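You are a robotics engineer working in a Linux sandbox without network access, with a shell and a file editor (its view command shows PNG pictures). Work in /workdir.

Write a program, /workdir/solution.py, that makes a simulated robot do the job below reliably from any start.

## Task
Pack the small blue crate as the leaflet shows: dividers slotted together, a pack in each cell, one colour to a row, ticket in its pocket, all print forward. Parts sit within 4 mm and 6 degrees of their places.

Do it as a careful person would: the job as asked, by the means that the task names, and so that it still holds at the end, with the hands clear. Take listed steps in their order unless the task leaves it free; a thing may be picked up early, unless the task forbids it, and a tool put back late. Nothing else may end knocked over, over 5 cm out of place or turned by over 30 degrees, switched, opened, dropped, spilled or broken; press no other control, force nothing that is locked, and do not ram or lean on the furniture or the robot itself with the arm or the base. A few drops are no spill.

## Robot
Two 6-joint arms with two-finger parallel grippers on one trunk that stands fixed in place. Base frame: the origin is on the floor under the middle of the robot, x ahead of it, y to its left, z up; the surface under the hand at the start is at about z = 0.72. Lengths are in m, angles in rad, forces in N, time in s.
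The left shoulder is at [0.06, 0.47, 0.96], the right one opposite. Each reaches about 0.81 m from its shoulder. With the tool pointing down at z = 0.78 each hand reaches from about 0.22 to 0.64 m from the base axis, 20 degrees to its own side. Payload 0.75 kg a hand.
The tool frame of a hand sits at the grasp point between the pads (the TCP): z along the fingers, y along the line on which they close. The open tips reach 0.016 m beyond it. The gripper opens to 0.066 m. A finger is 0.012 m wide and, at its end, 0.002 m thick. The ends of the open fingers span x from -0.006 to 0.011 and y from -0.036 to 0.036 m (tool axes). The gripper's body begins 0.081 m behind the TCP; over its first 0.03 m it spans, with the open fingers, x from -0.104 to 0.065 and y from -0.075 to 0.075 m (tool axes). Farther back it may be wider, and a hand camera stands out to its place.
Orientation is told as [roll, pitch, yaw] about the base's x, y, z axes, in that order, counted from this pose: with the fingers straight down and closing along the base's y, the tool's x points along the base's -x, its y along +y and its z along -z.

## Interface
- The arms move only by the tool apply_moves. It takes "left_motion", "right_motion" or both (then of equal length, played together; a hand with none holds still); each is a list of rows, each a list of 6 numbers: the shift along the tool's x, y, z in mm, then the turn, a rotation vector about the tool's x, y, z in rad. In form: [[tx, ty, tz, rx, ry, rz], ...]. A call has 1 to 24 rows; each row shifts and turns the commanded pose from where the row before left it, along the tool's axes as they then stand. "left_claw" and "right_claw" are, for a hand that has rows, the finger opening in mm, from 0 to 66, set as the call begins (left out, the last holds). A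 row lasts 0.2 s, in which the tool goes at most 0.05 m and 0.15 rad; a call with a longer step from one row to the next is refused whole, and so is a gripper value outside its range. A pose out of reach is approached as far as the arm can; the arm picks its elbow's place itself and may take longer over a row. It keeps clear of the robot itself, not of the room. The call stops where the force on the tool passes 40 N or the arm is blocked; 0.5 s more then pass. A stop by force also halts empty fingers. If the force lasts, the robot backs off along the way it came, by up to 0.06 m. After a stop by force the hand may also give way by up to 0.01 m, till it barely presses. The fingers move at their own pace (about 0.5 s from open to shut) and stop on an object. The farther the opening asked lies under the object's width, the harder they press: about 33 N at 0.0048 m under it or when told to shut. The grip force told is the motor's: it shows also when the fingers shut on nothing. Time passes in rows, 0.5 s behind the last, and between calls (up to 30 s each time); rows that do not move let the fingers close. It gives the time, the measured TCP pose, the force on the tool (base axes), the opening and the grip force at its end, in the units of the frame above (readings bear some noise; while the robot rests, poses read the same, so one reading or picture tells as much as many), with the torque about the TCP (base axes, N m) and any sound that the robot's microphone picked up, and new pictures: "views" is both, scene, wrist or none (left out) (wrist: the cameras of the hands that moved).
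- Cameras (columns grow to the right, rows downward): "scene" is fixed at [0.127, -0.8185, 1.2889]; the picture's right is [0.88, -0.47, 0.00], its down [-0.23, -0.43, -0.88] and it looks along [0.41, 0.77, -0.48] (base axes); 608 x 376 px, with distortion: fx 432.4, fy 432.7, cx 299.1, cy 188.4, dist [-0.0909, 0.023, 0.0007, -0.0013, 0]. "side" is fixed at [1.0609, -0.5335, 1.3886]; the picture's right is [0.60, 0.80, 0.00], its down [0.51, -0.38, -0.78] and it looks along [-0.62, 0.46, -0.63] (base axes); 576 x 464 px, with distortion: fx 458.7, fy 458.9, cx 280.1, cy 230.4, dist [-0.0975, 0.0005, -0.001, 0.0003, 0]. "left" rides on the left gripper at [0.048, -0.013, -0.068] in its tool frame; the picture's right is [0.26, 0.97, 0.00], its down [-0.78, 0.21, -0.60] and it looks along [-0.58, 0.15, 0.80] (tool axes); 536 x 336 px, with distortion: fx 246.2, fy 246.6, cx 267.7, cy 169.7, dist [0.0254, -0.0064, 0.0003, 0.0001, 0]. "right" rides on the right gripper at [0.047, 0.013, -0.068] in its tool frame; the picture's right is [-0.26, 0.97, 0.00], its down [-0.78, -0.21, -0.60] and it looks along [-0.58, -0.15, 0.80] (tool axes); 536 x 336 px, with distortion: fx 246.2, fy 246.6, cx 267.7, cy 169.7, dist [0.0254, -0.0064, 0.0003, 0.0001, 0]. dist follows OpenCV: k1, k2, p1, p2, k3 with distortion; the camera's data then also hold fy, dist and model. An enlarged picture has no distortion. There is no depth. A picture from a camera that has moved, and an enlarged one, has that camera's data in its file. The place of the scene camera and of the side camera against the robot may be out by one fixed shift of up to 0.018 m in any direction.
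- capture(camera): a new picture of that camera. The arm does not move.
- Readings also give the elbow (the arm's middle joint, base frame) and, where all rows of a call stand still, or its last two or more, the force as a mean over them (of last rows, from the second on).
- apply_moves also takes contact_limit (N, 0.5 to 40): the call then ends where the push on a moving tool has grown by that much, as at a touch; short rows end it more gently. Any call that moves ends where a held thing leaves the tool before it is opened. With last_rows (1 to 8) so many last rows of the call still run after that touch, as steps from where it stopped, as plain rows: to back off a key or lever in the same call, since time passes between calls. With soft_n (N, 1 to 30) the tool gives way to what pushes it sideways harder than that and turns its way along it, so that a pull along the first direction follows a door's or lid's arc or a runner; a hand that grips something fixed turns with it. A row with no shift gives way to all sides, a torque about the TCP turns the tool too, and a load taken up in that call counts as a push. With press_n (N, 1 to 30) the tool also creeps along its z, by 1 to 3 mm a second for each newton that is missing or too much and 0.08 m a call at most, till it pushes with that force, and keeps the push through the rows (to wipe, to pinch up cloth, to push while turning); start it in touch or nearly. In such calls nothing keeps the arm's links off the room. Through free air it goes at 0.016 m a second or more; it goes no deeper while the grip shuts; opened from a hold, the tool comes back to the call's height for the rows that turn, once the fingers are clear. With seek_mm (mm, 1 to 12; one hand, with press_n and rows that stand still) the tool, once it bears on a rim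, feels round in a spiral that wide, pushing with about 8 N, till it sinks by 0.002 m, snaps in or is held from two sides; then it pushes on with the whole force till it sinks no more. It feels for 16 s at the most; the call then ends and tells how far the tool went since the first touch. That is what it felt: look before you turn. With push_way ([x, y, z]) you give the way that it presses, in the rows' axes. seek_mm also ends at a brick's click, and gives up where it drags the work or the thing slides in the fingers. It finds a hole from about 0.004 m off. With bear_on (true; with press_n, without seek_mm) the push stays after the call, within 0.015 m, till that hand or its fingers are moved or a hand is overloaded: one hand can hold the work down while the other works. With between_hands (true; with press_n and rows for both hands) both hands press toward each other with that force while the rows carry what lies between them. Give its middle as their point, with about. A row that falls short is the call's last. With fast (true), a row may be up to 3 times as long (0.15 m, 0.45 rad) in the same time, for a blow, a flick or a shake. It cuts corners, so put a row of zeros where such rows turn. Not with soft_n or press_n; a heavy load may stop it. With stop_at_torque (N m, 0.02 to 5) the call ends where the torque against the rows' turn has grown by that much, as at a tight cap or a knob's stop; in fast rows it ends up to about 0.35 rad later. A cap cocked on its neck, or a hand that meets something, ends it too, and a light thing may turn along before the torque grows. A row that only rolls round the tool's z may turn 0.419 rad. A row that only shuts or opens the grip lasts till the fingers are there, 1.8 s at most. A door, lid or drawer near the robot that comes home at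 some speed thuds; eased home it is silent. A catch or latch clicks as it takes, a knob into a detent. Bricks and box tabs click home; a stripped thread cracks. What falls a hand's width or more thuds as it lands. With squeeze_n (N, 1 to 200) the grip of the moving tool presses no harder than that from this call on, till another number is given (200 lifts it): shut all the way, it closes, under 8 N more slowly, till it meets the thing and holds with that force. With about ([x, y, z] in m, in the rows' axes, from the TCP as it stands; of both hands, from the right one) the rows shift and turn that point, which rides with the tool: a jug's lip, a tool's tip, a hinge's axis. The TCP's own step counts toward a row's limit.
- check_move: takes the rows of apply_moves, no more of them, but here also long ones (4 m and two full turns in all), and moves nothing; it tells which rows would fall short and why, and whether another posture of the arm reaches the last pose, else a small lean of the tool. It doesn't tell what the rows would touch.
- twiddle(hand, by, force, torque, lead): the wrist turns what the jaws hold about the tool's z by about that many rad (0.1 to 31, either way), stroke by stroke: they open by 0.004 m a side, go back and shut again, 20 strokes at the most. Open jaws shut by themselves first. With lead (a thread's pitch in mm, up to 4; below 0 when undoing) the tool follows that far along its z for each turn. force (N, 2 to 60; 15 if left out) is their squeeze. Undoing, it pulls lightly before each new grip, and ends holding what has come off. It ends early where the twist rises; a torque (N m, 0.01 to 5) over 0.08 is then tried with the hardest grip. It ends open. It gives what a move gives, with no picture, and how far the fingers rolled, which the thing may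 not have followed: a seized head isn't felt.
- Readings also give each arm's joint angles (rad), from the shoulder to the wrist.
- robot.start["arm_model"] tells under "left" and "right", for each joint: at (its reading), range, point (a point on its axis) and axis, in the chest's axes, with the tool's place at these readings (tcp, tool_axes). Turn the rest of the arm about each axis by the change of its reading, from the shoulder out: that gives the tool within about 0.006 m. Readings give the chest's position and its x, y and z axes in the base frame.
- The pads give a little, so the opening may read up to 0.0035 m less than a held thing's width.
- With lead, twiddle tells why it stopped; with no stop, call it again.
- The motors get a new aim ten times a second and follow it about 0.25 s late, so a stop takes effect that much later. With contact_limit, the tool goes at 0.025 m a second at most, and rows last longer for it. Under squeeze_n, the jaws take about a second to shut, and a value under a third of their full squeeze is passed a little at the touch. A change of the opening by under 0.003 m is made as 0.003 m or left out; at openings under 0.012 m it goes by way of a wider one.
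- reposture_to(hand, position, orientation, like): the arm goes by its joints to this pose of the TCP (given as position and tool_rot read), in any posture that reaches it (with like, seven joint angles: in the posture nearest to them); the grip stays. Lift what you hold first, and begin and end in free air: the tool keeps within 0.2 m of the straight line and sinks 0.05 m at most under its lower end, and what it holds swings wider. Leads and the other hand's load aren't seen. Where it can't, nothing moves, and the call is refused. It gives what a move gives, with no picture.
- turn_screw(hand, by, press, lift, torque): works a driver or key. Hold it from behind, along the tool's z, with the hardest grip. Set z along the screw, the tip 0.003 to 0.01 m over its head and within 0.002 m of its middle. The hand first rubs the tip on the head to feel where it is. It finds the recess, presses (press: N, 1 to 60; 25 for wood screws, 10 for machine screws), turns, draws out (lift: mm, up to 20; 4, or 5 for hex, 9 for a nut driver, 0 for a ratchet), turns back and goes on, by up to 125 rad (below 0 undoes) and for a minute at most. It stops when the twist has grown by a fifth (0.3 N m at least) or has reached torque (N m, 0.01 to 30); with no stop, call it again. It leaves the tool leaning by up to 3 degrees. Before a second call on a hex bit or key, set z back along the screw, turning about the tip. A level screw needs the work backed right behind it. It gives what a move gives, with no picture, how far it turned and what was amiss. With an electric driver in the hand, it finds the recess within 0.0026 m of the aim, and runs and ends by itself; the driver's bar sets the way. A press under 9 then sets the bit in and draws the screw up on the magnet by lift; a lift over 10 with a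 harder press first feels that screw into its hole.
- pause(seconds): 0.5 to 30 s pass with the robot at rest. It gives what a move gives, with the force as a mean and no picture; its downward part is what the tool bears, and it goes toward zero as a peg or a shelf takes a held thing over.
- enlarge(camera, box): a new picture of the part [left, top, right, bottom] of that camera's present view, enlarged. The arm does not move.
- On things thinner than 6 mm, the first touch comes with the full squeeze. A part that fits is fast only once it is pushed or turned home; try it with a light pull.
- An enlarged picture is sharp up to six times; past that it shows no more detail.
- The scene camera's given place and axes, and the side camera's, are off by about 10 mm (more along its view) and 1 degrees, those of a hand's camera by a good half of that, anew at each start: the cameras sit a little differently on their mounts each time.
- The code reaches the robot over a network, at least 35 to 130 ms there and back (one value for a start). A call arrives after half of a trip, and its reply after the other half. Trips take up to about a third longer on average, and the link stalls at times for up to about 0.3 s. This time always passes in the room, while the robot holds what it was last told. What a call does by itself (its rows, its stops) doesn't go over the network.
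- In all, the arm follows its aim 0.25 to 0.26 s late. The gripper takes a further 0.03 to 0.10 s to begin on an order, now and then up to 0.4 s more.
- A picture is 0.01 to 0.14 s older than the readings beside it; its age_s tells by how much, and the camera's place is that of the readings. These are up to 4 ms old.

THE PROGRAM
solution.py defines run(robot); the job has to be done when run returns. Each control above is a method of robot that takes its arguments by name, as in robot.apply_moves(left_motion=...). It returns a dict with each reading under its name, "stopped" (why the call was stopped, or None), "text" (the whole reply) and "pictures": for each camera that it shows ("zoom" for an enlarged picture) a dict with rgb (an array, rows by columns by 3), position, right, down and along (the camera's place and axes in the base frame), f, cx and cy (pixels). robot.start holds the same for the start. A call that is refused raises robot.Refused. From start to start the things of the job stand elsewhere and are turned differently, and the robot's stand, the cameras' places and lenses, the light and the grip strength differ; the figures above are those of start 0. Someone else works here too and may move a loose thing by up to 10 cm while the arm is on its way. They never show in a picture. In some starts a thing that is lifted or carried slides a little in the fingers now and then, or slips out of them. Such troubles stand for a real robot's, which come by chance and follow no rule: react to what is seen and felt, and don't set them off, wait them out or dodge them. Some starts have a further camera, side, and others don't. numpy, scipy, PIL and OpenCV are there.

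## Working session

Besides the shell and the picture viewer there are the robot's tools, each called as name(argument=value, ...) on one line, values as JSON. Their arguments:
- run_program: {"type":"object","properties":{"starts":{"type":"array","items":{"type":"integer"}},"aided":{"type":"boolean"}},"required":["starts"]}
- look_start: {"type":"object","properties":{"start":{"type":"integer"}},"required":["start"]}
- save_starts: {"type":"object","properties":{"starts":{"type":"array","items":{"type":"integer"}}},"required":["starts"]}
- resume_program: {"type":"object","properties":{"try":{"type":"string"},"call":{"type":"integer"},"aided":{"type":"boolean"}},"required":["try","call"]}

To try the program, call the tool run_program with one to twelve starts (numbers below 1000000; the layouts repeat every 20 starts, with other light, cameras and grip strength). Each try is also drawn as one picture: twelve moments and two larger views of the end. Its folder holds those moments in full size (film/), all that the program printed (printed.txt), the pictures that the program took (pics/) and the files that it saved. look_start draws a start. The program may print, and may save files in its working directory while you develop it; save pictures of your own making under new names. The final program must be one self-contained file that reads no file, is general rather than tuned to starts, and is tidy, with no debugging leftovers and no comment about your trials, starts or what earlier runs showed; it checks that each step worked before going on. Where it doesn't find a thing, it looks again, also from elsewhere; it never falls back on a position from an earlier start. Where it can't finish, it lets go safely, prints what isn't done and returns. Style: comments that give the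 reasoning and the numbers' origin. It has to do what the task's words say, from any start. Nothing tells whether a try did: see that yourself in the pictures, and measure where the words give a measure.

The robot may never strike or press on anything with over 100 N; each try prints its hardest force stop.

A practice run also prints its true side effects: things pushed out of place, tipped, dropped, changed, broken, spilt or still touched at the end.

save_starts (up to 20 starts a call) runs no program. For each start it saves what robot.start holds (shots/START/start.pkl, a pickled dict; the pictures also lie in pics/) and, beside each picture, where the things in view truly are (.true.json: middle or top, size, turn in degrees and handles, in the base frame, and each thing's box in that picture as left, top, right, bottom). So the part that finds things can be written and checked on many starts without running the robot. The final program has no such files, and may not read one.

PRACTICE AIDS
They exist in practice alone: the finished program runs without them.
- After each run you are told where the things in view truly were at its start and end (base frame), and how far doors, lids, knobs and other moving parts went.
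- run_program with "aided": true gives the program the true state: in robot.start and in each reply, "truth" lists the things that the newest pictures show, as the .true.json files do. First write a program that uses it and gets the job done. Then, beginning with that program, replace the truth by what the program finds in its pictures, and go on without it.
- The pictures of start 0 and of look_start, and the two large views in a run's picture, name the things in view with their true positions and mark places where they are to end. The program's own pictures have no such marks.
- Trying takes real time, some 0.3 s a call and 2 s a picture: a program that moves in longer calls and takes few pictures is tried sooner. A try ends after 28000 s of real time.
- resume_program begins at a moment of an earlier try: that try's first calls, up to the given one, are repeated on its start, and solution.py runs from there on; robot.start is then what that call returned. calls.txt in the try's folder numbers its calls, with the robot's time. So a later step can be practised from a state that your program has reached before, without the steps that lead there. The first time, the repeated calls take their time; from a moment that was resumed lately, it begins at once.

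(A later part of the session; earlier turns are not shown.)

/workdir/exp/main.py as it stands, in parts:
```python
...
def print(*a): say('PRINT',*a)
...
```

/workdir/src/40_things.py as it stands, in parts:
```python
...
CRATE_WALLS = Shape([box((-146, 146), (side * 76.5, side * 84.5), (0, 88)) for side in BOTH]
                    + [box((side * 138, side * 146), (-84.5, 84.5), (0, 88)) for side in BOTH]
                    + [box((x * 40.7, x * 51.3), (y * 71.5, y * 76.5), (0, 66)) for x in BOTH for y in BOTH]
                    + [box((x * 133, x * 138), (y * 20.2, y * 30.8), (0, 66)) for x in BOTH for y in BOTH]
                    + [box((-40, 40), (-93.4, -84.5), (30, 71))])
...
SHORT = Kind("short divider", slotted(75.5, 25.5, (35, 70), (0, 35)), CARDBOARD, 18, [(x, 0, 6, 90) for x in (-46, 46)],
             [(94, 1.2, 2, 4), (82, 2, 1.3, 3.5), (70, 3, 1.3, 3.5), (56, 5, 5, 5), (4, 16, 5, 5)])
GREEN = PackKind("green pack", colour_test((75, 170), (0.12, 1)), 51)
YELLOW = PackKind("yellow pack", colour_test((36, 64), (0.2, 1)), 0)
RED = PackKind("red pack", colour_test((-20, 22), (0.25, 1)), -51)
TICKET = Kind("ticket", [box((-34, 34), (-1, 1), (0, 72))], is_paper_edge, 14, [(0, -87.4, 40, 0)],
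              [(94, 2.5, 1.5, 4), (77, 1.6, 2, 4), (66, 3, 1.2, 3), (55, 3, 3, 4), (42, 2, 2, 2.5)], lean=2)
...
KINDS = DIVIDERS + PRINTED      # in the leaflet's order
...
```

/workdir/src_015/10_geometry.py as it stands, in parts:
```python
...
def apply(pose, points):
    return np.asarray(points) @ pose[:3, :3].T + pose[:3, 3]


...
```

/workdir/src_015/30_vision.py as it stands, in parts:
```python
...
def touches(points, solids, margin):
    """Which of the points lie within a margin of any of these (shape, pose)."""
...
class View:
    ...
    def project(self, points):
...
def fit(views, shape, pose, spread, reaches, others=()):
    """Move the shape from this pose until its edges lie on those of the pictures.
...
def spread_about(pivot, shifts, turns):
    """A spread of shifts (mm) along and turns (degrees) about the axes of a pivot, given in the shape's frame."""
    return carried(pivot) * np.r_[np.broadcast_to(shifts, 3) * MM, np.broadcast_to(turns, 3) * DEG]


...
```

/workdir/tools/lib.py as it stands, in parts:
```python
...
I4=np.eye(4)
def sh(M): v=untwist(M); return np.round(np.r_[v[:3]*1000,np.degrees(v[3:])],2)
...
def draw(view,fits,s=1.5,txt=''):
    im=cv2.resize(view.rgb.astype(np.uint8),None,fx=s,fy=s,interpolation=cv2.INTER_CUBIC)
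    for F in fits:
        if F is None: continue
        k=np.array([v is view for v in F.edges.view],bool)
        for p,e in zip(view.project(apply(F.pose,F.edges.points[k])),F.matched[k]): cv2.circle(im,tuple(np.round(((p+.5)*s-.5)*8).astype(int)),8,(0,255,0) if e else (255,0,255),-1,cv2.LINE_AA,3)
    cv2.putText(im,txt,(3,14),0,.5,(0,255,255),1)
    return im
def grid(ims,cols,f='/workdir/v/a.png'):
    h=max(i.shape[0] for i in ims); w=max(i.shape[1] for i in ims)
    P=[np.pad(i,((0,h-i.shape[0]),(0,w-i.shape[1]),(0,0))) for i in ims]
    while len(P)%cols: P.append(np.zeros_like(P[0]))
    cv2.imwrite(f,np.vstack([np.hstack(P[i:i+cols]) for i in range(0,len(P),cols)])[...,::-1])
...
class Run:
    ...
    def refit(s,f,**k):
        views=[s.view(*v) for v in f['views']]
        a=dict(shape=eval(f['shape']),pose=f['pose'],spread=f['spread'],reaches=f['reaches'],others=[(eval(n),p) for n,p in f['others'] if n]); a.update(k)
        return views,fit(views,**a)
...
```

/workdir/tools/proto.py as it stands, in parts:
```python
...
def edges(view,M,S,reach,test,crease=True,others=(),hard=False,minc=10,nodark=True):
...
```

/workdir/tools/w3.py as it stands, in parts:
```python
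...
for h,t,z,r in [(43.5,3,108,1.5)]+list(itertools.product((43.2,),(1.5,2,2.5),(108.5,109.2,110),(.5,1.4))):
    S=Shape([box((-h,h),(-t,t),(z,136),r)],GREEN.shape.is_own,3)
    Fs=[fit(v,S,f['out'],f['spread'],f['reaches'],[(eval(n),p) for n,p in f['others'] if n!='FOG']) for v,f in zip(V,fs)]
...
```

```bash
cd /workdir; cat src/70_plan.py src/80_hands.py; cat exp/debug.py exp/main.py exp/inject.py
```

```text
# ---------------------------------------------------------------------------
# Planning: the shoulders are far apart, so what a hand reaches decides the way
# ---------------------------------------------------------------------------

# A grip is the tool's pose in the frame of what it holds; a place is a pose in the crate's frame.
Leg = collections.namedtuple("Leg", "arm grip place")
Route = collections.namedtuple("Route", "cost part home legs")

HOVER = TABLE + 0.098       # a part's foot at this height clears the crate's rim by 10 mm,
CARRY = TABLE + 0.165       # and at this one the packs by 23 mm
PINCH = 0.01                # the pads bear about this far beyond the TCP

# Costs weigh risks; a grip that leans by 28 degrees counts 1. These are for standing a pack down for a new grip,
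# for sliding the crate, and for a part that can't get home without a further slide.
RELAY, SLIDE, STUCK = 5, 15, 30

HAND_POINTS = HAND.edges[HAND.edges[:, 2] > -0.126, :3]


def pinch_at(place, tilt, shift=0):
    """The tool pinching an upright sheet at a place, leaning and shifted along the sheet toward its own x."""
    return place @ DOWN @ frame([shift, 0, 0], [0, -tilt * DEG, 0]) @ frame([0, 0, -PINCH])


# The crate is slid by its rim, pinched between the grooves and beside the pocket.
RIM_GRIPS = np.array([pinch_at(upright(x, y, 0.072, yaw + flip), tilt)
                      for flip in (0, np.pi) for tilt in range(-36, 37, 18) for side in BOTH
                      for x, y, yaw in ((side * 0.142, 0, np.pi / 2), (0, 0.0805, 0),
                                        (-0.075, side * 0.0805, 0), (0.075, side * 0.0805, 0))])


@functools.cache
def grips_of(kind):
    """The ways to hold a part by its top, and their costs.

    Upright, central and deep is surest. Leaning and shifting gain reach, and a shallow bite leaves room to lean.
    """
    ways = [(flip, tilt, shift, bite) for flip in (0, np.pi) for tilt in range(-48, 49, 12)
            for shift in {0, 0.022 * np.sign(tilt)} for bite in {kind.bite, kind.bite if kind.is_pack else 0.01}]
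    return (np.array([pinch_at(upright(0, 0, kind.height - bite, flip), tilt, shift) for flip, tilt, shift, bite in ways]),
            np.array([(tilt / 28) ** 2 + 0.6 * bool(shift) + (bite < kind.bite) for _, tilt, shift, bite in ways]))


def tool_costs(arm, tools, reserve, solids=()):
    """The cost of tool poses: it rises near a joint's end, and is infinite within the reserve or in a collision."""
    room = arm.room(tools)
    usable = room > reserve
    if solids:
        usable[usable] = ~touches(apply_each(tools[usable], HAND_POINTS), solids, 2 * MM).any(1)
    return np.where(usable, (np.maximum(0.4 - room, 0) / 0.18) ** 2, np.inf)


def grip_costs(arm, kind, poses, reserve, solids=()):
    """For each of these poses of a part, the cost of lifting it off or setting it down there with each grip."""
    grips, costs = grips_of(kind)
    hovering = poses.copy()
    hovering[..., 2, 3] = HOVER
    return costs + np.maximum(tool_costs(arm, poses[..., None, :, :] @ grips, reserve, solids),
                              tool_costs(arm, hovering[..., None, :, :] @ grips, reserve))


def aloft(arm, pose, grip):
    """The tool's pose that carries a part high over this place, leaning toward the shoulder as far as reach needs."""
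    foot = frame([*pose[:2, 3], CARRY])
    axis = unit(np.cross([0, 0, 1], arm.shoulder - foot[:3, 3]))
    tools = np.array([foot @ frame(turn=axis * lean * DEG) @ frame(turn=pose[:3, :3]) @ grip for lean in range(15)])
    return tools[np.minimum(arm.room(tools), 0.12).argmax()]


class Planner:
    """Chooses the next part, the hands and grips that take it home, and a place for the crate that allows it."""

    def __init__(self, bench, arms):
        self.bench, self.arms = bench, list(arms.values())
        self.spots = self.shared_spots()

    def shared_spots(self):
        """Poses of a pack on the table that both hands reach, and each hand's grip costs there."""
        poses = np.array([upright(x, y, TABLE, yaw * DEG) for x in MAP_X[::2] for y in MAP_Y[::2]
                          if max(np.linalg.norm(arm.shoulder[:2] - [x, y]) for arm in self.arms) < 0.75
                          for yaw in range(0, 360, 20)])
        costs = {arm: grip_costs(arm, RED, poses, 0.14) for arm in self.arms}
        shared = np.all([np.isfinite(cost).any(1) for cost in costs.values()], 0)
        return poses[shared], {arm: cost[shared] for arm, cost in costs.items()}

    def routes(self, part, home, reserve):
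        """The ways to take a part home: in one hand or, for a pack, by standing it on the table for a new grip."""
        bench, kind = self.bench, part.kind
        grips, solids = grips_of(kind)[0], bench.solids(part)
        first = {arm: grip_costs(arm, kind, part.pose, reserve, solids) for arm in self.arms}
        for arm, place in itertools.product(self.arms, kind.ways_round(home)):
            costs = first[arm] + grip_costs(arm, kind, bench.crate @ place, reserve, solids)
            yield Route(costs.min(), part, home, [Leg(arm, grips[costs.argmin()], place)])
        if not kind.is_pack:
            return
        last = {arm: grip_costs(arm, kind, bench.crate @ home, reserve, solids) for arm in self.arms}
        spots, there = self.spots
        footprints = apply_each(spots, np.array([[x, y, 0.02] for x in np.linspace(-0.048, 0.048, 5)
                                                 for y in (-0.03, 0, 0.03)]))
        things = [(CRATE_HULL, bench.crate)] + solids
        free = np.flatnonzero(bench.is_bare(footprints).all(1))
        free = free[~touches(footprints[free], things, 0.003).any(1)]
        crowding = 4 * touches(footprints[free], things, 0.015).mean(1)
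        for giver, taker in itertools.product(self.arms, repeat=2) if len(free) else ():
            # Collisions take long to check, so only the spots that are best for reach get that far.
            rough = crowding + (first[giver] + there[giver][free]).min(1) + (there[taker][free] + last[taker]).min(1)
            some = np.argsort(rough)[:30]
            if np.isfinite(rough.min()):
                poses = spots[free[some]]
                down = first[giver] + grip_costs(giver, kind, poses, 0.14, solids)
                up = grip_costs(taker, kind, poses, 0.14, solids) + last[taker]
                costs = RELAY + crowding[some] + down.min(1) + up.min(1)
                best = costs.argmin()
                legs = [Leg(giver, grips[down[best].argmin()], inverse(bench.crate) @ poses[best]),
                        Leg(taker, grips[up[best].argmin()], home)]
                yield Route(costs[best], part, home, legs)

    def next_route(self, kind, reserve):
        """The cheapest way to fill the kind's vacant place that is hardest to reach, or None.

        A part that stands in the crate but off its place comes first.
        """
        bench = self.bench
        astray = [part for part in bench.loose(kind) if bench.holds(part.pose)][:1]
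        home = bench.nearest_home(*astray) if astray else max(bench.vacant(kind), key=lambda home: min(
            np.linalg.norm((bench.crate @ home)[:3, 3] - arm.shoulder) for arm in self.arms))
        routes = [route for part in astray or bench.loose(kind) for route in self.routes(part, home, reserve)]
        return min((route for route in routes if np.isfinite(route.cost)), key=lambda route: route.cost, default=None)

    def total_cost(self, crate):
        """What all remaining routes would cost with the crate in this pose; infinite if there is no first one."""
        trial, total = copy.copy(self), 0
        trial.bench = bench = copy.copy(self.bench)
        bench.parts = [copy.copy(part) for part in bench.parts]
        bench.set_crate(crate)
        for kind in KINDS:
            while bench.loose(kind) and (route := trial.next_route(kind, 0.1)):
                route.part.pose, route.part.home = crate @ route.home, route.home
                total += route.cost
            if bench.loose(kind):
                total += STUCK * len(bench.loose(kind)) if len(bench.packed()) > len(self.bench.packed()) else np.inf
        return total

    def rough_costs(self, crates):
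        """The same for many poses at once, by reach alone."""
        bench, total = self.bench, np.zeros(len(crates))
        for kind in filter(bench.loose, KINDS):
            firsts = [np.min([grip_costs(arm, kind, part.pose, 0.1, bench.solids(part)) for part in bench.loose(kind)], 0)
                      for arm in self.arms]
            for home in bench.vacant(kind):
                clear = ~touches(apply_each(home @ grips_of(kind)[0], HAND_POINTS), [(CRATE_WALLS, np.eye(4))], 0).any(1)
                costs = [np.minimum(first, RELAY if kind.is_pack else STUCK) + grip_costs(arm, kind, crates @ end, 0.1)
                         for arm, first in zip(self.arms, firsts) for end in kind.ways_round(home)]
                total += np.array(costs)[..., clear].min((0, 2), initial=STUCK)
        return total

    def crate_paths(self):
        """The slides that keep the crate on bare table, each as three poses on the way, and their costs."""
        start = self.bench.crate
        steps = np.array(list(itertools.product(np.arange(-14, 7) * 0.012, np.arange(-10, 11) * 0.012,
                                                np.arange(-6, 7) * 8 * DEG)))
        paths = np.array([[upright(*start[:2, 3] + share * step[:2], TABLE, yaw_of(start) + share * step[2])
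                           for share in (0.33, 0.67, 1)] for step in steps])
        rim = CRATE_HULL.edges[CRATE_HULL.edges[:, 2] > 0.085, :3]
        outlines = apply_each(paths, rim[::3] * [1.03, 1.08, 0.5])
        loose = self.bench.part_solids(*self.bench.packed())
        clear = (self.bench.is_bare(outlines) & ~touches(outlines, loose, 0.005)).all((1, 2))
        return paths[clear], SLIDE + np.linalg.norm(steps[clear] * [60, 60, 9], axis=1)

    def rim_grip(self, path):
        """The hand and grip that can slide the crate along this path, or None."""
        bench = self.bench
        # A pull whose line passes near the crate's middle twists the pinch least.
        pull = unit(apply(inverse(bench.crate), path[-1, :3, 3]))
        twisting = 20 * abs(np.cross(RIM_GRIPS[:, :3, 3], pull)[:, 2]) + 6 * (1 + RIM_GRIPS[:, 2, 2])
        tools = np.array([raised(bench.crate, 0.06), *path, raised(path[-1], 0.06)])[:, None] @ RIM_GRIPS
        costs = {arm: twisting + tool_costs(arm, tools, 0.1).max(0)
                 + tool_costs(arm, bench.crate @ RIM_GRIPS, 0.1, bench.part_solids())
                 + tool_costs(arm, path[-1] @ RIM_GRIPS, 0.1, bench.part_solids(*bench.packed())) for arm in self.arms}
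        arm = min(costs, key=lambda arm: costs[arm].min())
        leg = Leg(arm, RIM_GRIPS[costs[arm].argmin()], inverse(bench.crate) @ path[-1])
        return leg if np.isfinite(costs[arm].min()) else None

    def crate_slide(self):
        """The slide of the crate that makes the rest of the job cheapest, or None where none pays."""
        best, least = None, self.total_cost(self.bench.crate)
        paths, costs = self.crate_paths()
        rough = costs + self.rough_costs(paths[:, -1])
        promising = np.argsort(rough)[:np.count_nonzero(rough < least)]
        # The first few are nearly alike, so the closer look skips more and more of them.
        for k in promising[np.unique(np.geomspace(1, len(promising), 16).astype(int)) - 1] if len(promising) else ():
            leg = self.rim_grip(paths[k])
            if leg and rough[k] < least and (cost := costs[k] + self.total_cost(paths[k, -1])) < least:
                best, least = leg, cost
        return best


# ---------------------------------------------------------------------------
# Handling: every move toward a thing is steered by a fresh measurement
# ---------------------------------------------------------------------------

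BACKED_OFF = frame([0.018, 0, -0.06])   # from here a hand's camera sees what lies before its fingers
DRAWN_BACK = frame([0, 0, -0.035])      # and here the fingertips are just clear of what they held


class Hand:
    """An arm at work, while the other one stands off and watches.

    Of the part that it holds it knows the grip that was meant, the grip as last seen, and where it was taken from.
    """

    def __init__(self, bench, arm):
        self.bench, self.eyes, self.arm = bench, bench.eyes, arm
        self.other, = (other for other in self.eyes.arms.values() if other is not arm)
        self.part = self.meant = self.grip = self.origin = None

    def holds(self):
        # Shut on the thinnest part, the fingers read a good millimetre.
        return self.part is not None and self.arm.opening() > 0.5 * MM

    def make_room(self, start, goal, elsewhere=False):
        """Send the other hand off to its side, to where it sees a sheet at the goal least edge-on."""
        other, target, merits, poses = self.other, apply(self.bench.crate, [0, 0, 0.18]), [], []
        aside = max(0.45, *(other.outward * np.array([start[1, 3], goal[1, 3], target[1]]) + [0.42, 0.42, 0.5]))
        for ahead in (0.36, 0.42, 0.3, 0.48, 0.54):
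            eye = np.array([ahead, other.outward * aside, 1.1])
            poses.append(other.looking(eye, target, np.arctan2(*(target - eye)[1::-1])))
            merits.append(2 * is_aloft(other, poses[-1]) + min(abs(unit(eye - goal[:3, 3]) @ goal[:3, 1]), 0.4)
                          + (elsewhere and abs(ahead - other.camera()[0, 3]) > 0.09))
        other.travel(poses[np.argmax(merits)])
        other.set_fingers(66)

    def views_of(self, part):
        """Pictures of a part and the crate from all cameras, each placed anew by the crate in its picture."""
        bench = self.bench
        points = np.r_[apply(bench.crate, CRATE.corners), apply(part.pose, part.kind.shape.corners)]
        views = [self.eyes.look(self.arm.side)]
        views += [self.eyes.look(camera, points) for camera in (self.other.side, *self.eyes.fixed)]
        if not bench.track_crate(views):
            raise Missing("the crate has been moved")
        return views

    def measure_standing(self, part):
        views = self.views_of(part) if self.bench.holds(part.pose) else [self.eyes.look(self.arm.side)]
        found = fit_standing(views, part.kind, part.pose, self.bench.solids(part), 3)
        say('   stands', _sh(inverse(part.pose) @ found.pose), '%.2f %.2f/%d' % (found.share, found.least_share, found.count))
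        if found.share < 0.4 or found.count < 12:
            raise Missing(f"a {part.kind.name} is not where it was")
        part.pose = found.pose

    def note_grip(self, tool):
        """The pads keep a part square between them, so it can only have slid and turned in their plane."""
        slip = untwist(inverse(tool) @ self.part.pose @ self.meant) * [1, 0, 1, 0, 1, 0]
        self.grip = self.meant @ inverse(twist(slip))

    def measure_held(self):
        arm, part = self.arm, self.part
        if not self.holds():
            raise Missing(f"a {part.kind.name} is not in the fingers")
        part.pose = arm.tool() @ inverse(self.grip)
        views = self.views_of(part)
        tool = views[0].pose @ inverse(arm.camera()) @ arm.tool()
        found = fit_held(views, part.kind, tool @ inverse(self.grip), apply(self.grip, [0, 0, PINCH]),
                         self.bench.solids(part))
        self.note = '%.2f %.2f/%d ' % (found.share, found.least_share, found.count) + ' '.join(v.note for v in views)
        if found.share < 0.4 or found.count < 15:
            raise Trouble(f"a {part.kind.name} can't be made out in the fingers {self.note}")
        part.pose = found.pose
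        self.note_grip(tool)

    def take(self, part, grip):
        arm = self.arm
        arm.set_fingers(26)
        arm.travel(aloft(arm, part.pose, grip))
        arm.slide(part.pose @ grip @ BACKED_OFF)
        self.measure_standing(part)
        arm.slide(part.pose @ grip @ DRAWN_BACK, part.pose @ grip)
        arm.settle(part.pose, grip, apply(grip, [0, 0, PINCH]), np.array([2, 1.2, 2.5]) * MM)
        arm.set_fingers(0)
        self.part, self.meant = part, grip
        self.note_grip(arm.tool())
        self.origin = arm.tool() @ inverse(self.grip)
        if not self.holds():
            raise Missing(f"the fingers missed a {part.kind.name}")

    def lift(self):
        arm, grip = self.arm, self.grip
        pose = arm.tool() @ inverse(grip)
        clear = raised(pose, max(HOVER - apply(pose, self.part.kind.foot)[:, 2].min(), 0))
        arm.slide(clear @ grip, aloft(arm, upright(*pose[:3, 3], yaw_of(pose)), grip))

    def bring(self, place, stages):
        """Carry the part to a place, given in the crate's frame, and lower it there."""
        self.lift()
        self.arm.travel(aloft(self.arm, self.bench.crate @ place, self.grip))
        self.lower(place, stages, 0)

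    def lower(self, place, stages, stage):
        """Lower the part by stages. It goes on only where it is seen to be in line, and back where it has caught."""
        arm, bench, kind = self.arm, self.bench, self.part.kind
        self.measure_held()
        say('   aloft grip', _sh(inverse(self.meant) @ self.grip), self.note)
        for _ in range(len(stages) + 12):
            height, play = np.split(np.multiply(stages[stage], MM), [1])
            goal, grip = raised(place, height[0] - place[2, 3]), inverse(self.part.pose) @ arm.tool()
            tool = bench.crate @ goal @ grip
            if arm.room(tool) < -0.05:
                raise Trouble(f"a {kind.name} has slid so that its place is out of reach")
            arm.slide(raised(tool, max(arm.tool()[2, 3] - tool[2, 3] - 0.02, 0)), tool, row=CREEP if stage else SLOW)
            arm.settle(bench.crate @ goal, grip, kind.foot, 0.8 * play)
            self.measure_held()
            miss = apply(inverse(bench.crate @ goal) @ self.part.pose, kind.foot) - kind.foot
            say('   stage', stage, _sh(inverse(self.bench.crate @ goal) @ self.part.pose), '| grip', _sh(inverse(self.meant) @ self.grip), self.note, 'room %.2f' % arm.room(tool))
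            if miss[:, 2].max() > play[2] + MM:
                stage = max(stage - 1, 0)
            elif (miss < play).all() and (-miss < play)[:, :2].all():
                if stage == len(stages) - 1:
                    return
                stage += 1
        raise Trouble(f"a {kind.name} does not go in")

    def let_go(self, place):
        """Release the part, which sinks the last millimetres to its place, and see how it stands."""
        arm, part = self.arm, self.part
        arm.set_fingers(24 if part.kind.is_pack else 14)
        self.part, part.pose = None, raised(part.pose, TABLE + place[2, 3] - part.pose[2, 3])
        arm.slide(arm.tool() @ DRAWN_BACK, arm.tool() @ BACKED_OFF)
        arm.set_fingers(26)
        self.measure_standing(part)
        arm.slide(aloft(arm, part.pose, self.meant), row=FAST)

    def put_back(self):
        """Stand the part where it was taken from. The same readings mean the same place, so this needs no camera."""
        arm, grip = self.arm, self.grip
        self.lift()
        arm.travel(aloft(arm, self.origin, grip))
        for aside in (0, 2 * MM, -2 * MM, 0):
            pose = self.origin @ frame([0, aside, 0])
            arm.slide(raised(pose, 0.03) @ grip)
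            arm.settle(raised(pose, 0.03), grip, self.part.kind.foot, np.array([3, 1, 4]) * MM)
            arm.slide(pose @ grip, row=CREEP)
            say('   put back', _sh(inverse(pose @ grip) @ arm.tool()))
            # A card that misses its slot stays 20 mm high, on top of the stand.
            if (arm.tool() @ inverse(grip))[2, 3] < pose[2, 3] + 8 * MM:
                break
        self.part.pose = self.origin

    def withdraw(self):
        """After any trouble: put back what is held, and rise clear of everything."""
        arm = self.arm
        if self.holds():
            self.put_back()
        arm.set_fingers(max(arm.opening() / MM, 20))
        self.part = None
        if arm.tool()[2, 3] < 0.94:
            clear = arm.tool() @ DRAWN_BACK
            arm.slide(clear, raised(clear, 0.975 - clear[2, 3]))

    def slide_crate(self, grip, place):
        arm, bench = self.arm, self.bench
        goal, cameras = bench.crate @ place, (*self.eyes.arms, *self.eyes.fixed)
        self.make_room(bench.crate @ grip, goal @ grip)
        arm.set_fingers(30)
        arm.travel(aloft(arm, bench.crate, grip))
        arm.slide(raised(bench.crate, 0.06) @ grip)
        if not bench.track_crate([self.eyes.look(camera) for camera in cameras]):
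            raise Missing("the crate has been moved")
        arm.slide(raised(bench.crate, 0.04) @ grip, bench.crate @ grip)
        arm.set_fingers(0)
        arm.slide(goal @ grip, row=CREEP)
        bench.set_crate(arm.tool() @ inverse(grip))
        arm.slide(arm.tool())       # takes the pull off, so that the hand doesn't spring when it opens
        arm.set_fingers(30)
        arm.slide(raised(bench.crate, 0.06) @ grip, aloft(arm, bench.crate, grip))
        bench.track_crate([self.eyes.look(camera) for camera in cameras])

import pickle, time, traceback
DBG=dict(calls=[],fits=[],views={},ev=[]); _n=[0]
def _sh(M): v=untwist(M); return ' '.join('%.1f'%x for x in np.r_[v[:3]*1000,np.degrees(v[3:])])
def _name(s):
    for k,v in globals().items():
        if v is s: return k
        if getattr(v,'shape',None) is s: return k+'.shape'
        if getattr(v,'pinched',None) is s: return k+'.pinched'
        if getattr(v,'solid',None) is s: return k+'.solid'
LOG=[]
def say(*a): LOG.append(' '.join(map(str,('[%d]'%_n[0],*a))))
def _wrap(owner,name):
    def deco(f):
        old=owner[name] if isinstance(owner,dict) else getattr(owner,name)
        new=lambda *a,**k:f(old,*a,**k)
        if isinstance(owner,dict): owner[name]=new
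        else: setattr(owner,name,new)
    return deco
@_wrap(Link,'call')
def _(old,s,name,**k):
    r=old(s,name,**k); _n[0]+=1
    DBG['calls'].append((_n[0],name,k,{a:b for a,b in r.items() if a!='pictures'}))
    if r.get('stopped'): say('STOPPED',r['stopped'])
    for l in r['text'].split('\n'):
        if 'sound' in l or 'heard' in l: say('SOUND',l)
    return r
@_wrap(View,'__init__')
def _(old,s,camera,picture,pose):
    old(s,camera,picture,pose); s.n=_n[0]; s.key=(0,camera)
@_wrap(Eyes,'look')
def _(old,s,camera,*a,**k):
    v=old(s,camera,*a,**k); v.key=(_n[0],'zoom' if DBG['calls'][-1][1]=='enlarge' else camera); DBG['views'][v.key]=(camera,v.pose.copy(),{h:a.tool() for h,a in s.arms.items()}); return v
@_wrap(globals(),'fit')
def _(old,views,shape,pose,spread,reaches,others=()):
    F=old(views,shape,pose,spread,reaches,others)
    DBG['fits'].append(dict(n=_n[0],views=[(v.key,v.camera,v.pose.copy(),[(_name(s) or s.boxes[0,4],p) for s,p in v.hands],v.spread) for v in views],shape=_name(shape),pose=pose,spread=spread,reaches=reaches,others=[(_name(s),p) for s,p in others],out=F.pose,share=F.share,count=F.count))
    return F
def dump(): pickle.dump(DBG,open('dbg.pkl','wb'))
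@_wrap(Link,'__init__')
def _(old,s,robot):
    old(s,robot); DBG['start']={a:b for a,b in robot.start.items() if a!='pictures'}; DBG['cams']=list(robot.start['pictures'])

def state_of(J):
    B=J.bench
    return dict(n=_n[0],t=J.eyes.link.readings['time_s'],crate=B.crate,parts=[(KINDS.index(p.kind),p.pose,None if p.home is None else [h is p.home for h in p.kind.homes].index(True)) for p in B.parts],bare=B.bare,stands=[p for s,p in B.stands],fixed=dict(J.eyes.fixed),arms={h:(a.errors.copy(),a.lead_errors.copy(),a.command.copy(),a.mount.copy()) for h,a in J.arms.items()})
DBG['states']=[]
@_wrap(Job,'step')
def _(old,s):
    DBG['states'].append(state_of(s)); return old(s)
_print=print
def print(*a): say('PRINT',*a)
_run=run
def run(robot):
    try: _run(robot)
    except Exception: say(traceback.format_exc()); _print(traceback.format_exc().split('\n')[-2])
    finally:
        dump(); open('log.txt','w').write('\n'.join(LOG)); _print('\n'.join(l[:130] for l in LOG if any(w in l for w in('STOPPED','SOUND','PRINT','TROUBLE'))))
MOST_SETBACKS=14
_F=dict(done=set())
def _once(k):
    if k in _F['done']: return False
    _F['done'].add(k); say('TROUBLE INJECT',k); return True
@_wrap(Hand,'lower')
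def _(old,s,place,stages,stage):
    k=s.part.kind; n=len(s.bench.packed())
    if len(stages)>1 and n in (0,3,8,13) and (_once(('back',n)) or _once(('back2',n))):
        old(s,place,stages[:2],0); raise Trouble('injected')
    return old(s,place,stages,stage)
@_wrap(Hand,'take')
def _(old,s,part,grip):
    B=s.bench; n=len(B.packed())
    if n==4 and _once('tray'):
        for p in B.parts:
            if p.kind.is_pack: p.pose=frame([-.03,.04,0])@p.pose
    old(s,part,grip)
    if n in (2,11) and _once(('crate',n)): B.set_crate(frame([-.04,-.05 if n==2 else .06,0])@B.crate@frame(turn=[0,0,.25]))
    if n in (6,) and _once(('slip',n)):
        s.arm.slide(raised(s.arm.tool(),.025)); s.arm.set_fingers(12); s.arm.slide(raised(s.arm.tool(),.02)); s.arm.set_fingers(0)
```

```bash
cd /workdir/tools; cat show.py lib.py ed.py p0.py; ls ../runs | tail -20
```

```text
from lib import *
# show.py run n [shape-substring] [crop px]
R=Run(sys.argv[1]); ims=[]; crop=int(sys.argv[4]) if len(sys.argv)>4 else 0; want=sys.argv[3] if len(sys.argv)>3 else '.'
for n in map(int,sys.argv[2].split(',')):
    f=[f for f in R.fits if f['n']==n and want in f['shape']]; f=f[0] if want=='CRATE' else max((g for g in f if g['shape']!='CRATE'),key=lambda g:g['share']**2*g['count'])
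    views,F=R.refit(f); print(n,f['shape'],'%.2f/%d'%(F.share,F.count),sh(inverse(f['pose'])@F.pose))
    for v in views:
        k=np.array([u is v for u in F.edges.view],bool); txt='%d %s %d/%d'%(n,v.camera,F.matched[k].sum(),k.sum())
        if crop:
            s=400/crop; im=draw(v,[F],s); c=v.project(apply(F.pose,eval(f['shape']).edges[:,:3])).clip(0,v.size).mean(0)*s
            im=np.pad(im,((200,200),(200,200),(0,0)))[int(c[1])+40:int(c[1])+360,int(c[0]):int(c[0])+400].copy(); cv2.putText(im,txt,(3,14),0,.5,(0,255,255),1); ims.append(im)
        else: ims.append(draw(v,[F],1.3,txt))
grid(ims,len(views) if crop else min(2,len(ims)))
import glob,pickle,json,time,sys,types
for _f in sorted(glob.glob('/workdir/src/*.py')): exec(compile(open(_f).read(),_f,'exec'))
np.set_printoptions(precision=2,suppress=True,linewidth=190)
I4=np.eye(4)
def sh(M): v=untwist(M); return np.round(np.r_[v[:3]*1000,np.degrees(v[3:])],2)
def told(p):
    U,_,V=np.linalg.svd(np.column_stack([p['right'],p['down'],p['along']])); return frame(p['position'],U@V)
def loadpic(f):
    p=json.load(open(f[:-4]+'.json')); p['rgb']=cv2.imread(f)[...,::-1].copy(); return p
def draw(view,fits,s=1.5,txt=''):
    im=cv2.resize(view.rgb.astype(np.uint8),None,fx=s,fy=s,interpolation=cv2.INTER_CUBIC)
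    for F in fits:
        if F is None: continue
        k=np.array([v is view for v in F.edges.view],bool)
        for p,e in zip(view.project(apply(F.pose,F.edges.points[k])),F.matched[k]): cv2.circle(im,tuple(np.round(((p+.5)*s-.5)*8).astype(int)),8,(0,255,0) if e else (255,0,255),-1,cv2.LINE_AA,3)
    cv2.putText(im,txt,(3,14),0,.5,(0,255,255),1)
    return im
def grid(ims,cols,f='/workdir/v/a.png'):
    h=max(i.shape[0] for i in ims); w=max(i.shape[1] for i in ims)
    P=[np.pad(i,((0,h-i.shape[0]),(0,w-i.shape[1]),(0,0))) for i in ims]
    while len(P)%cols: P.append(np.zeros_like(P[0]))
    cv2.imwrite(f,np.vstack([np.hstack(P[i:i+cols]) for i in range(0,len(P),cols)])[...,::-1])
def true_things(s):
    th={}
    for f in glob.glob(f'/workdir/shots/{s%20}/pics/*.true.json'):
        for t in json.load(open(f))['things']: th[(t['name'],tuple(t['centre']))]=t
    return list(th.values())
def true_pose(t):
    return frame([*t['centre'][:2],t['foot_top_z'][0]],[0,0,t['yaw']*DEG])@frame([0,.0045*(t['name']=='small crate'),0])
class Run:
    def __init__(s,name):
        s.dir=sorted(glob.glob(f'/workdir/runs/*{name}'))[-1]; s.start=int(s.dir.split('start')[1]); s.D=pickle.load(open(s.dir+'/dbg.pkl','rb')); s.calls=s.D['calls']; s.fits=s.D['fits']
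    def pic(s,key):
        if key[0]==0: return loadpic(f'{s.dir}/pics/000_{key[1]}.png')
        fs=sorted((int(f.split('/')[-1].split('_')[0]),f) for f in glob.glob(s.dir+'/pics/*.png')); fs=[f for n,f in fs if n]
        f=fs[list(s.D['views']).index(key)]; assert key[1] in f.split('/')[-1]; return loadpic(f)
    def opening(s,n,h): return [c[3][h+'_grip_width'] for c in s.calls[:n] if h+'_grip_width' in c[3]][-1]
    def view(s,key,cam=None,pose=None,hands=(),spread=None):
        c,p0,tools=s.D['views'][key]; v=View(c,s.pic(key),p0); v.key=key
        for h,t in tools.items(): v.add_hand(fingers(round(s.opening(key[0],h)/MM)) if h==c else HAND,t)
        if pose is not None: v.pose=pose
        if spread is not None: v.spread=spread
        return v
    def refit(s,f,**k):
        views=[s.view(*v) for v in f['views']]
        a=dict(shape=eval(f['shape']),pose=f['pose'],spread=f['spread'],reaches=f['reaches'],others=[(eval(n),p) for n,p in f['others'] if n]); a.update(k)
        return views,fit(views,**a)
class Replay:
    Refused=KeyError
    def __init__(s,R):
        s.R=R; s.i=0
        s.start=dict(R.D.get('start') or pickle.load(open(f'/workdir/shots/{R.start%20}/start.pkl','rb')))
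        if 'start' in R.D: s.start['pictures']={c:R.pic((0,c)) for c in R.D['cams']}
    def nxt(s,name):
        C=s.R.calls
        if name=='apply_moves':
            if s.i<len(C) and C[s.i][1]==name: s.i+=1
            return dict(C[s.i-1][3],stopped=None)
        while C[s.i][1]=='apply_moves': s.i+=1
        n,nm,k,r=C[s.i]; s.i+=1; c='zoom' if nm=='enlarge' else k['camera']
        return dict(r,pictures={c:s.R.pic((n,c))})
    def __getattr__(s,name): return lambda **k:s.nxt(name)
NM={'long divider':LONG,'short divider':SHORT,'garlic pack':GREEN,'salted pack':YELLOW,'chilli pack':RED,'order ticket':TICKET}
def truth_in(R,C):
    TT=true_things(R.start); T=true_pose([t for t in TT if t['name']=='small crate'][0])
    return [(NM[t['name']],C@inverse(T)@true_pose(t)) for t in TT if t['name'] in NM]
def sub(f,*pairs):
    f=f if '/' in f else __import__('glob').glob(f'/workdir/src/{f}*')[0]; s=open(f).read()
    for a,b in zip(pairs[::2],pairs[1::2]):
        assert s.count(a)==1,(s.count(a),a); s=s.replace(a,b)
    open(f,'w').write(s)
def between(f,a,b,new):
    f=f if '/' in f else __import__('glob').glob(f'/workdir/src/{f}*')[0]; s=open(f).read()
    assert s.count(a)==1,(s.count(a),a); i=s.index(a); j=s.index(b,i+1) if b else len(s)
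    open(f,'w').write(s[:i]+new+s[j:])
from lib import *
R=Run(sys.argv[1]); n=int(sys.argv[2]); S=[s for s in R.D['states'] if s['n']>=n][0]; n0=n-int(sys.argv[4])
parts=[Part(KINDS[k],p) for k,p,h in S['parts']]; P=min(parts,key=lambda p:np.linalg.norm(p.pose[:2,3]*1000-eval(sys.argv[3])))
oth=[(CRATE_WALLS,S['crate'])]+[(p.kind.solid,p.pose) for p in parts if p is not P]; ims=[]; kind=P.kind
g=np.array([[x,0,z] for z in kind.height-np.linspace(.008,.022,8) for x in np.linspace(-.7,.7,30)*kind.half])
for key in R.D['views']:
    if n0<key[0]<=S['n']:
        v=R.view(key); e=print_evidence([v],P,oth); f=unit(apply(inverse(P.pose),v.pose[:3,3])-g.mean(0))[1]; pts=apply(P.pose,g+[0,np.sign(f)*kind.half_thickness,0])
        if v.shows(pts).any() and abs(f)>.2:
            print(key,'facing %.2f sees %.2f robot %.2f'%(f,v.sees(pts,oth).mean(),is_robot(v.colours(v.project(pts))).mean()))
            r=int(np.ptp(v.project(pts),axis=0).max()); c=v.project(apply(P.pose,[0,0,.12])).astype(int).clip(0,v.size); im=np.pad(v.rgb.astype(np.uint8),((r,r),(r,r),(0,0)))[c[1]:c[1]+2*r,c[0]:c[0]+2*r]; im=cv2.resize(im,(200,200),interpolation=cv2.INTER_CUBIC); cv2.putText(im,'%s %.2f'%(key,e),(3,14),0,.5,(0,255,255),1); ims.append(im)
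grid(ims,6)
014_start120
014_start123
014_start124
014_start131
015_start141
015_start142
015_start143
015_start145
015_start146
015_start147
015_start149
015_start150
015_start152
015_start153
016_start154
016_start155
016_start156
016_start157
016_start158
016_start159
```

```bash
cd /workdir/tools; cat > y1.py <<'EOF'
from lib import *
R=Run('016_start157')
for f in R.fits:
    if f['n']==742 and f['shape']=='GREEN.shape' and np.linalg.norm(f['out'][:2,3]*1000-[433,154])<25:
        views,F=R.refit(f); print('%.2f/%d'%(F.share,F.count),sh(F.pose)); best=(views,F); break
views,F=best; ims=[]
for v in views:
    k=np.array([u is v for u in F.edges.view],bool); crop=110
    s=400/crop; im=draw(v,[F],s); c=v.project(apply(F.pose,GREEN.shape.edges[:,:3])).clip(0,v.size).mean(0)*s
    im=np.pad(im,((200,200),(200,200),(0,0)))[int(c[1])+40:int(c[1])+360,int(c[0]):int(c[0])+400].copy(); cv2.putText(im,'%s %d/%d'%(v.key,F.matched[k].sum(),k.sum()),(3,14),0,.5,(0,255,255),1); ims.append(im)
grid(ims,3)
EOF
python y1.py
```

```text
0.47/100 [433.51 153.59 727.65   0.16  -0.14  99.9 ]
```

View /workdir/v/a.png

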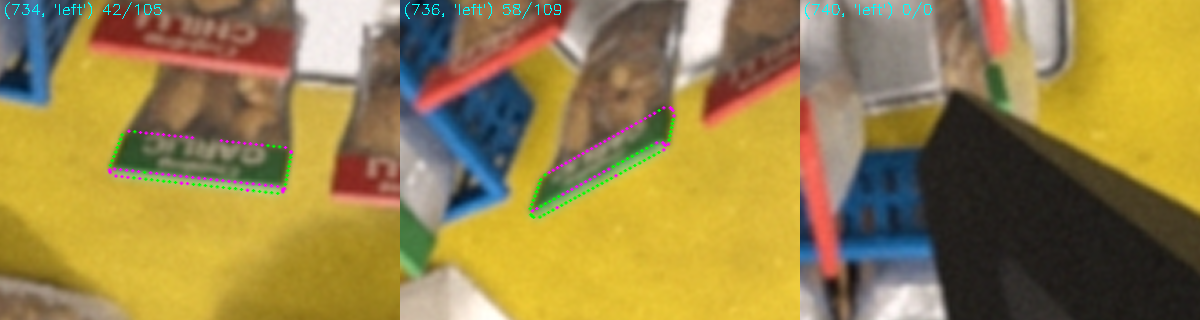

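```bash
cd /workdir/tools; cat > y2.py <<'EOF'
from lib import *
import os
for d in sorted(glob.glob('/workdir/runs/01[3456]_*')):
    if not os.path.exists(d+'/dbg.pkl'): continue
    R=Run(d.split('/')[-1])
    if not R.D.get('states'): continue
    S=R.D['states'][0]; out=[]
    for ki,(nm,kind) in enumerate(zip('LONG SHORT GREEN YELLOW RED TICKET'.split(),KINDS)):
        true=[p for k,p,h in S['parts'] if k==ki]; tr=[(0,0)]*len(true); fa=(0,0)
        sol=[(KINDS[k].solid,p) for k,p,h in S['parts']]+[(CRATE_WALLS,S['crate'])]
        crest=np.array([[x,0,kind.height-0.01] for x in np.linspace(-0.8,0.8,9)*kind.half])
        for f in R.fits:
            if f['n']<=S['n'] and f['shape']==nm+'.shape':
                dd=[np.linalg.norm((f['out']-p)[:3,3]) for p in true]
                if dd and min(dd)<.006: i=int(np.argmin(dd)); tr[i]=max(tr[i],(f['share'],f['count']))
                elif f['count']>50 and not touches(apply(f['out'],crest),sol,.006).any(): fa=max(fa,(f['share'],f['count']))
        out.append('%s %.2f/%d f%.2f/%d'%(nm[0],*min(tr,default=(0,0)),*fa))
    print(d[-12:],' | '.join(out))
EOF
python y2.py
```

```text
013_start100 L 0.70/600 f0.00/0 | S 0.75/342 f0.00/0 | G 0.72/290 f0.00/0 | Y 0.87/344 f0.00/0 | R 0.74/255 f0.00/0 | T 0.82/176 f0.00/0
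013_start101 L 0.73/581 f0.00/0 | S 0.85/350 f0.00/0 | G 0.74/283 f0.00/0 | Y 0.76/135 f0.00/0 | R 0.78/197 f0.00/0 | T 0.84/157 f0.00/0
013_start102 L 0.71/562 f0.00/0 | S 0.83/343 f0.00/0 | G 0.67/228 f0.00/0 | Y 0.75/138 f0.00/0 | R 0.74/288 f0.00/0 | T 0.80/153 f0.00/0
013_start107 L 0.64/495 f0.20/142 | S 0.83/365 f0.00/0 | G 0.71/254 f0.00/0 | Y 0.82/335 f0.00/0 | R 0.80/313 f0.00/0 | T 0.82/173 f0.00/0
013_start108 L 0.72/512 f0.00/0 | S 0.83/427 f0.00/0 | G 0.70/282 f0.00/0 | Y 0.83/206 f0.00/0 | R 0.80/341 f0.00/0 | T 0.84/189 f0.00/0
014_start120 L 0.69/569 f0.37/149 | S 0.83/381 f0.00/0 | G 0.80/304 f0.00/0 | Y 0.87/200 f0.00/0 | R 0.82/349 f0.00/0 | T 0.79/160 f0.00/0
014_start123 L 0.74/613 f0.00/0 | S 0.70/349 f0.00/0 | G 0.72/271 f0.00/0 | Y 0.81/222 f0.00/0 | R 0.82/350 f0.00/0 | T 0.84/162 f0.00/0
014_start124 L 0.71/483 f0.00/0 | S 0.78/696 f0.00/0 | G 0.76/265 f0.00/0 | Y 0.82/326 f0.00/0 | R 0.80/316 f0.00/0 | T 0.70/166 f0.00/0
014_start131 L 0.69/547 f0.00/0 | S 0.82/372 f0.00/0 | G 0.69/253 f0.00/0 | Y 0.79/136 f0.00/0 | R 0.78/310 f0.00/0 | T 0.82/130 f0.00/0
015_start141 L 0.55/436 f0.30/123 | S 0.72/283 f0.00/0 | G 0.68/250 f0.00/0 | Y 0.77/335 f0.00/0 | R 0.76/327 f0.00/0 | T 0.67/149 f0.00/0
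015_start142 L 0.74/587 f0.00/0 | S 0.84/363 f0.00/0 | G 0.73/272 f0.00/0 | Y 0.81/142 f0.00/0 | R 0.80/324 f0.00/0 | T 0.80/160 f0.00/0
015_start143 L 0.68/484 f0.00/0 | S 0.79/405 f0.00/0 | G 0.81/346 f0.00/0 | Y 0.80/285 f0.00/0 | R 0.75/321 f0.00/0 | T 0.75/133 f0.00/0
015_start145 L 0.76/493 f0.00/0 | S 0.77/288 f0.00/0 | G 0.85/271 f0.00/0 | Y 0.90/159 f0.00/0 | R 0.87/325 f0.00/0 | T 0.87/200 f0.00/0
015_start146 L 0.65/460 f0.00/0 | S 0.82/419 f0.00/0 | G 0.62/250 f0.00/0 | Y 0.52/134 f0.70/57 | R 0.65/280 f0.00/0 | T 0.80/108 f0.00/0
015_start147 L 0.53/428 f0.38/51 | S 0.68/305 f0.67/155 | G 0.69/259 f0.00/0 | Y 0.78/135 f0.00/0 | R 0.74/218 f0.00/0 | T 0.67/137 f0.00/0
015_start149 L 0.74/541 f0.00/0 | S 0.65/284 f0.00/0 | G 0.87/351 f0.00/0 | Y 0.91/380 f0.00/0 | R 0.86/346 f0.00/0 | T 0.89/169 f0.00/0
015_start150 L 0.76/663 f0.00/0 | S 0.85/384 f0.00/0 | G 0.68/255 f0.00/0 | Y 0.77/229 f0.00/0 | R 0.75/302 f0.00/0 | T 0.82/177 f0.00/0
015_start152 L 0.65/532 f0.00/0 | S 0.81/399 f0.00/0 | G 0.80/297 f0.00/0 | Y 0.82/266 f0.38/122 | R 0.81/326 f0.00/0 | T 0.72/71 f0.60/56
015_start153 L 0.77/539 f0.00/0 | S 0.79/344 f0.00/0 | G 0.82/139 f0.00/0 | Y 0.91/388 f0.00/0 | R 0.84/336 f0.00/0 | T 0.88/202 f0.00/0
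016_start154 L 0.76/667 f0.00/0 | S 0.79/364 f0.00/0 | G 0.76/303 f0.00/0 | Y 0.79/168 f0.00/0 | R 0.79/338 f0.00/0 | T 0.85/183 f0.00/0
016_start155 L 0.68/582 f0.27/230 | S 0.74/337 f0.00/0 | G 0.78/309 f0.00/0 | Y 0.79/256 f0.00/0 | R 0.82/329 f0.00/0 | T 0.61/119 f0.62/55
016_start156 L 0.77/560 f0.00/0 | S 0.80/367 f0.00/0 | G 0.78/256 f0.00/0 | Y 0.88/345 f0.00/0 | R 0.78/316 f0.00/0 | T 0.90/172 f0.00/0
016_start157 L 0.72/542 f0.00/0 | S 0.66/258 f0.56/136 | G 0.66/263 f0.00/0 | Y 0.81/137 f0.00/0 | R 0.81/325 f0.00/0 | T 0.79/158 f0.00/0
016_start158 L 0.63/434 f0.00/0 | S 0.77/357 f0.00/0 | G 0.58/205 f0.00/0 | Y 0.71/264 f0.00/0 | R 0.61/236 f0.00/0 | T 0.86/107 f0.00/0
016_start159 L 0.78/528 f0.00/0 | S 0.73/341 f0.00/0 | G 0.65/246 f0.00/0 | Y 0.73/296 f0.00/0 | R 0.73/286 f0.00/0 | T 0.90/183 f0.00/0
```

```bash
cd /workdir/tools; cat > y1.py <<'EOF'
from lib import *
ims=[]
for run,shape,share,count in (('015_start147','SHORT',.67,155),('016_start157','SHORT',.56,136),('015_start147','LONG',.53,428),('015_start146','YELLOW',.52,134)):
    R=Run(run)
    f=[f for f in R.fits if f['shape']==shape+'.shape' and f['count']==count and abs(f['share']-share)<.01][0]
    views,F=R.refit(f); print(run,shape,'%.2f/%d %.2f'%(F.share,F.count,F.least_share),sh(F.pose))
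    for sp in (.5,1,2):
        for v in views: v.spread=spread_about(I4,sp,sp/5)
        G=fit(views,eval(f['shape']),f['pose'],f['spread'],f['reaches'],[(eval(n),p) for n,p in f['others'] if n]); print('   ',sp,'%.2f/%d %.2f'%(G.share,G.count,G.least_share),sh(G.pose))
    vs=sorted(views,key=lambda v:-sum(u is v for u in F.edges.view))[:4]
    for v in (vs*2)[:4]:
        k=np.array([u is v for u in F.edges.view],bool); crop=260 if shape=='LONG' else 160
        s=400/crop; im=draw(v,[F],s); c=v.project(apply(F.pose,eval(shape).shape.edges[:,:3])).clip(0,v.size).mean(0)*s
        im=np.pad(im,((200,200),(200,200),(0,0)))[int(c[1])+70:int(c[1])+330,int(c[0]):int(c[0])+400].copy(); cv2.putText(im,'%s %d/%d'%(v.key,F.matched[k].sum(),k.sum()),(3,14),0,.5,(0,255,255),1); ims.append(im)
grid(ims,4)
EOF
python y1.py
```

```text
015_start147 SHORT 0.67/155 0.16 [ 483.05 -346.37  721.07    0.01    0.17    7.38]
    0.5 0.65/148 0.25 [ 483.51 -346.65  721.86    0.01    0.18    7.36]
    1 0.60/134 0.08 [ 479.33 -346.13  720.91    0.01   -0.07    7.14]
    2 0.68/193 0.20 [ 478.03 -346.31  722.54   -0.      0.18    7.49]
016_start157 SHORT 0.56/136 0.11 [ 367.11 -345.36  722.28    0.     -0.02    4.34]
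    0.5 0.61/183 0.09 [ 366.33 -346.08  721.63    0.01   -0.05    4.42]
    1 0.63/187 0.14 [ 365.54 -346.08  722.53    0.      0.05    4.49]
    2 0.52/182 0.07 [ 363.62 -341.37  724.71    0.01   -0.25    4.4 ]
015_start147 LONG 0.53/428 0.35 [ 445.69 -319.95  728.92    0.06   -0.42    7.03]
    0.5 0.50/402 0.23 [ 443.85 -320.18  728.66    0.03   -0.4     6.96]
    1 0.60/475 0.38 [ 445.23 -318.86  728.      0.04   -0.38    6.97]
    2 0.63/502 0.39 [ 443.79 -317.66  727.44   -0.03    0.25    6.8 ]
015_start146 YELLOW 0.52/134 0.31 [415.03 436.7  725.33  -0.11   0.02  99.51]
    0.5 0.42/116 0.23 [413.88 436.44 725.43  -0.28   0.15 101.15]
    1 0.58/158 0.42 [414.99 437.39 726.56  -0.01  -0.08  99.35]
    2 0.52/143 0.39 [413.92 437.39 726.16   0.02  -0.08  99.35]
```

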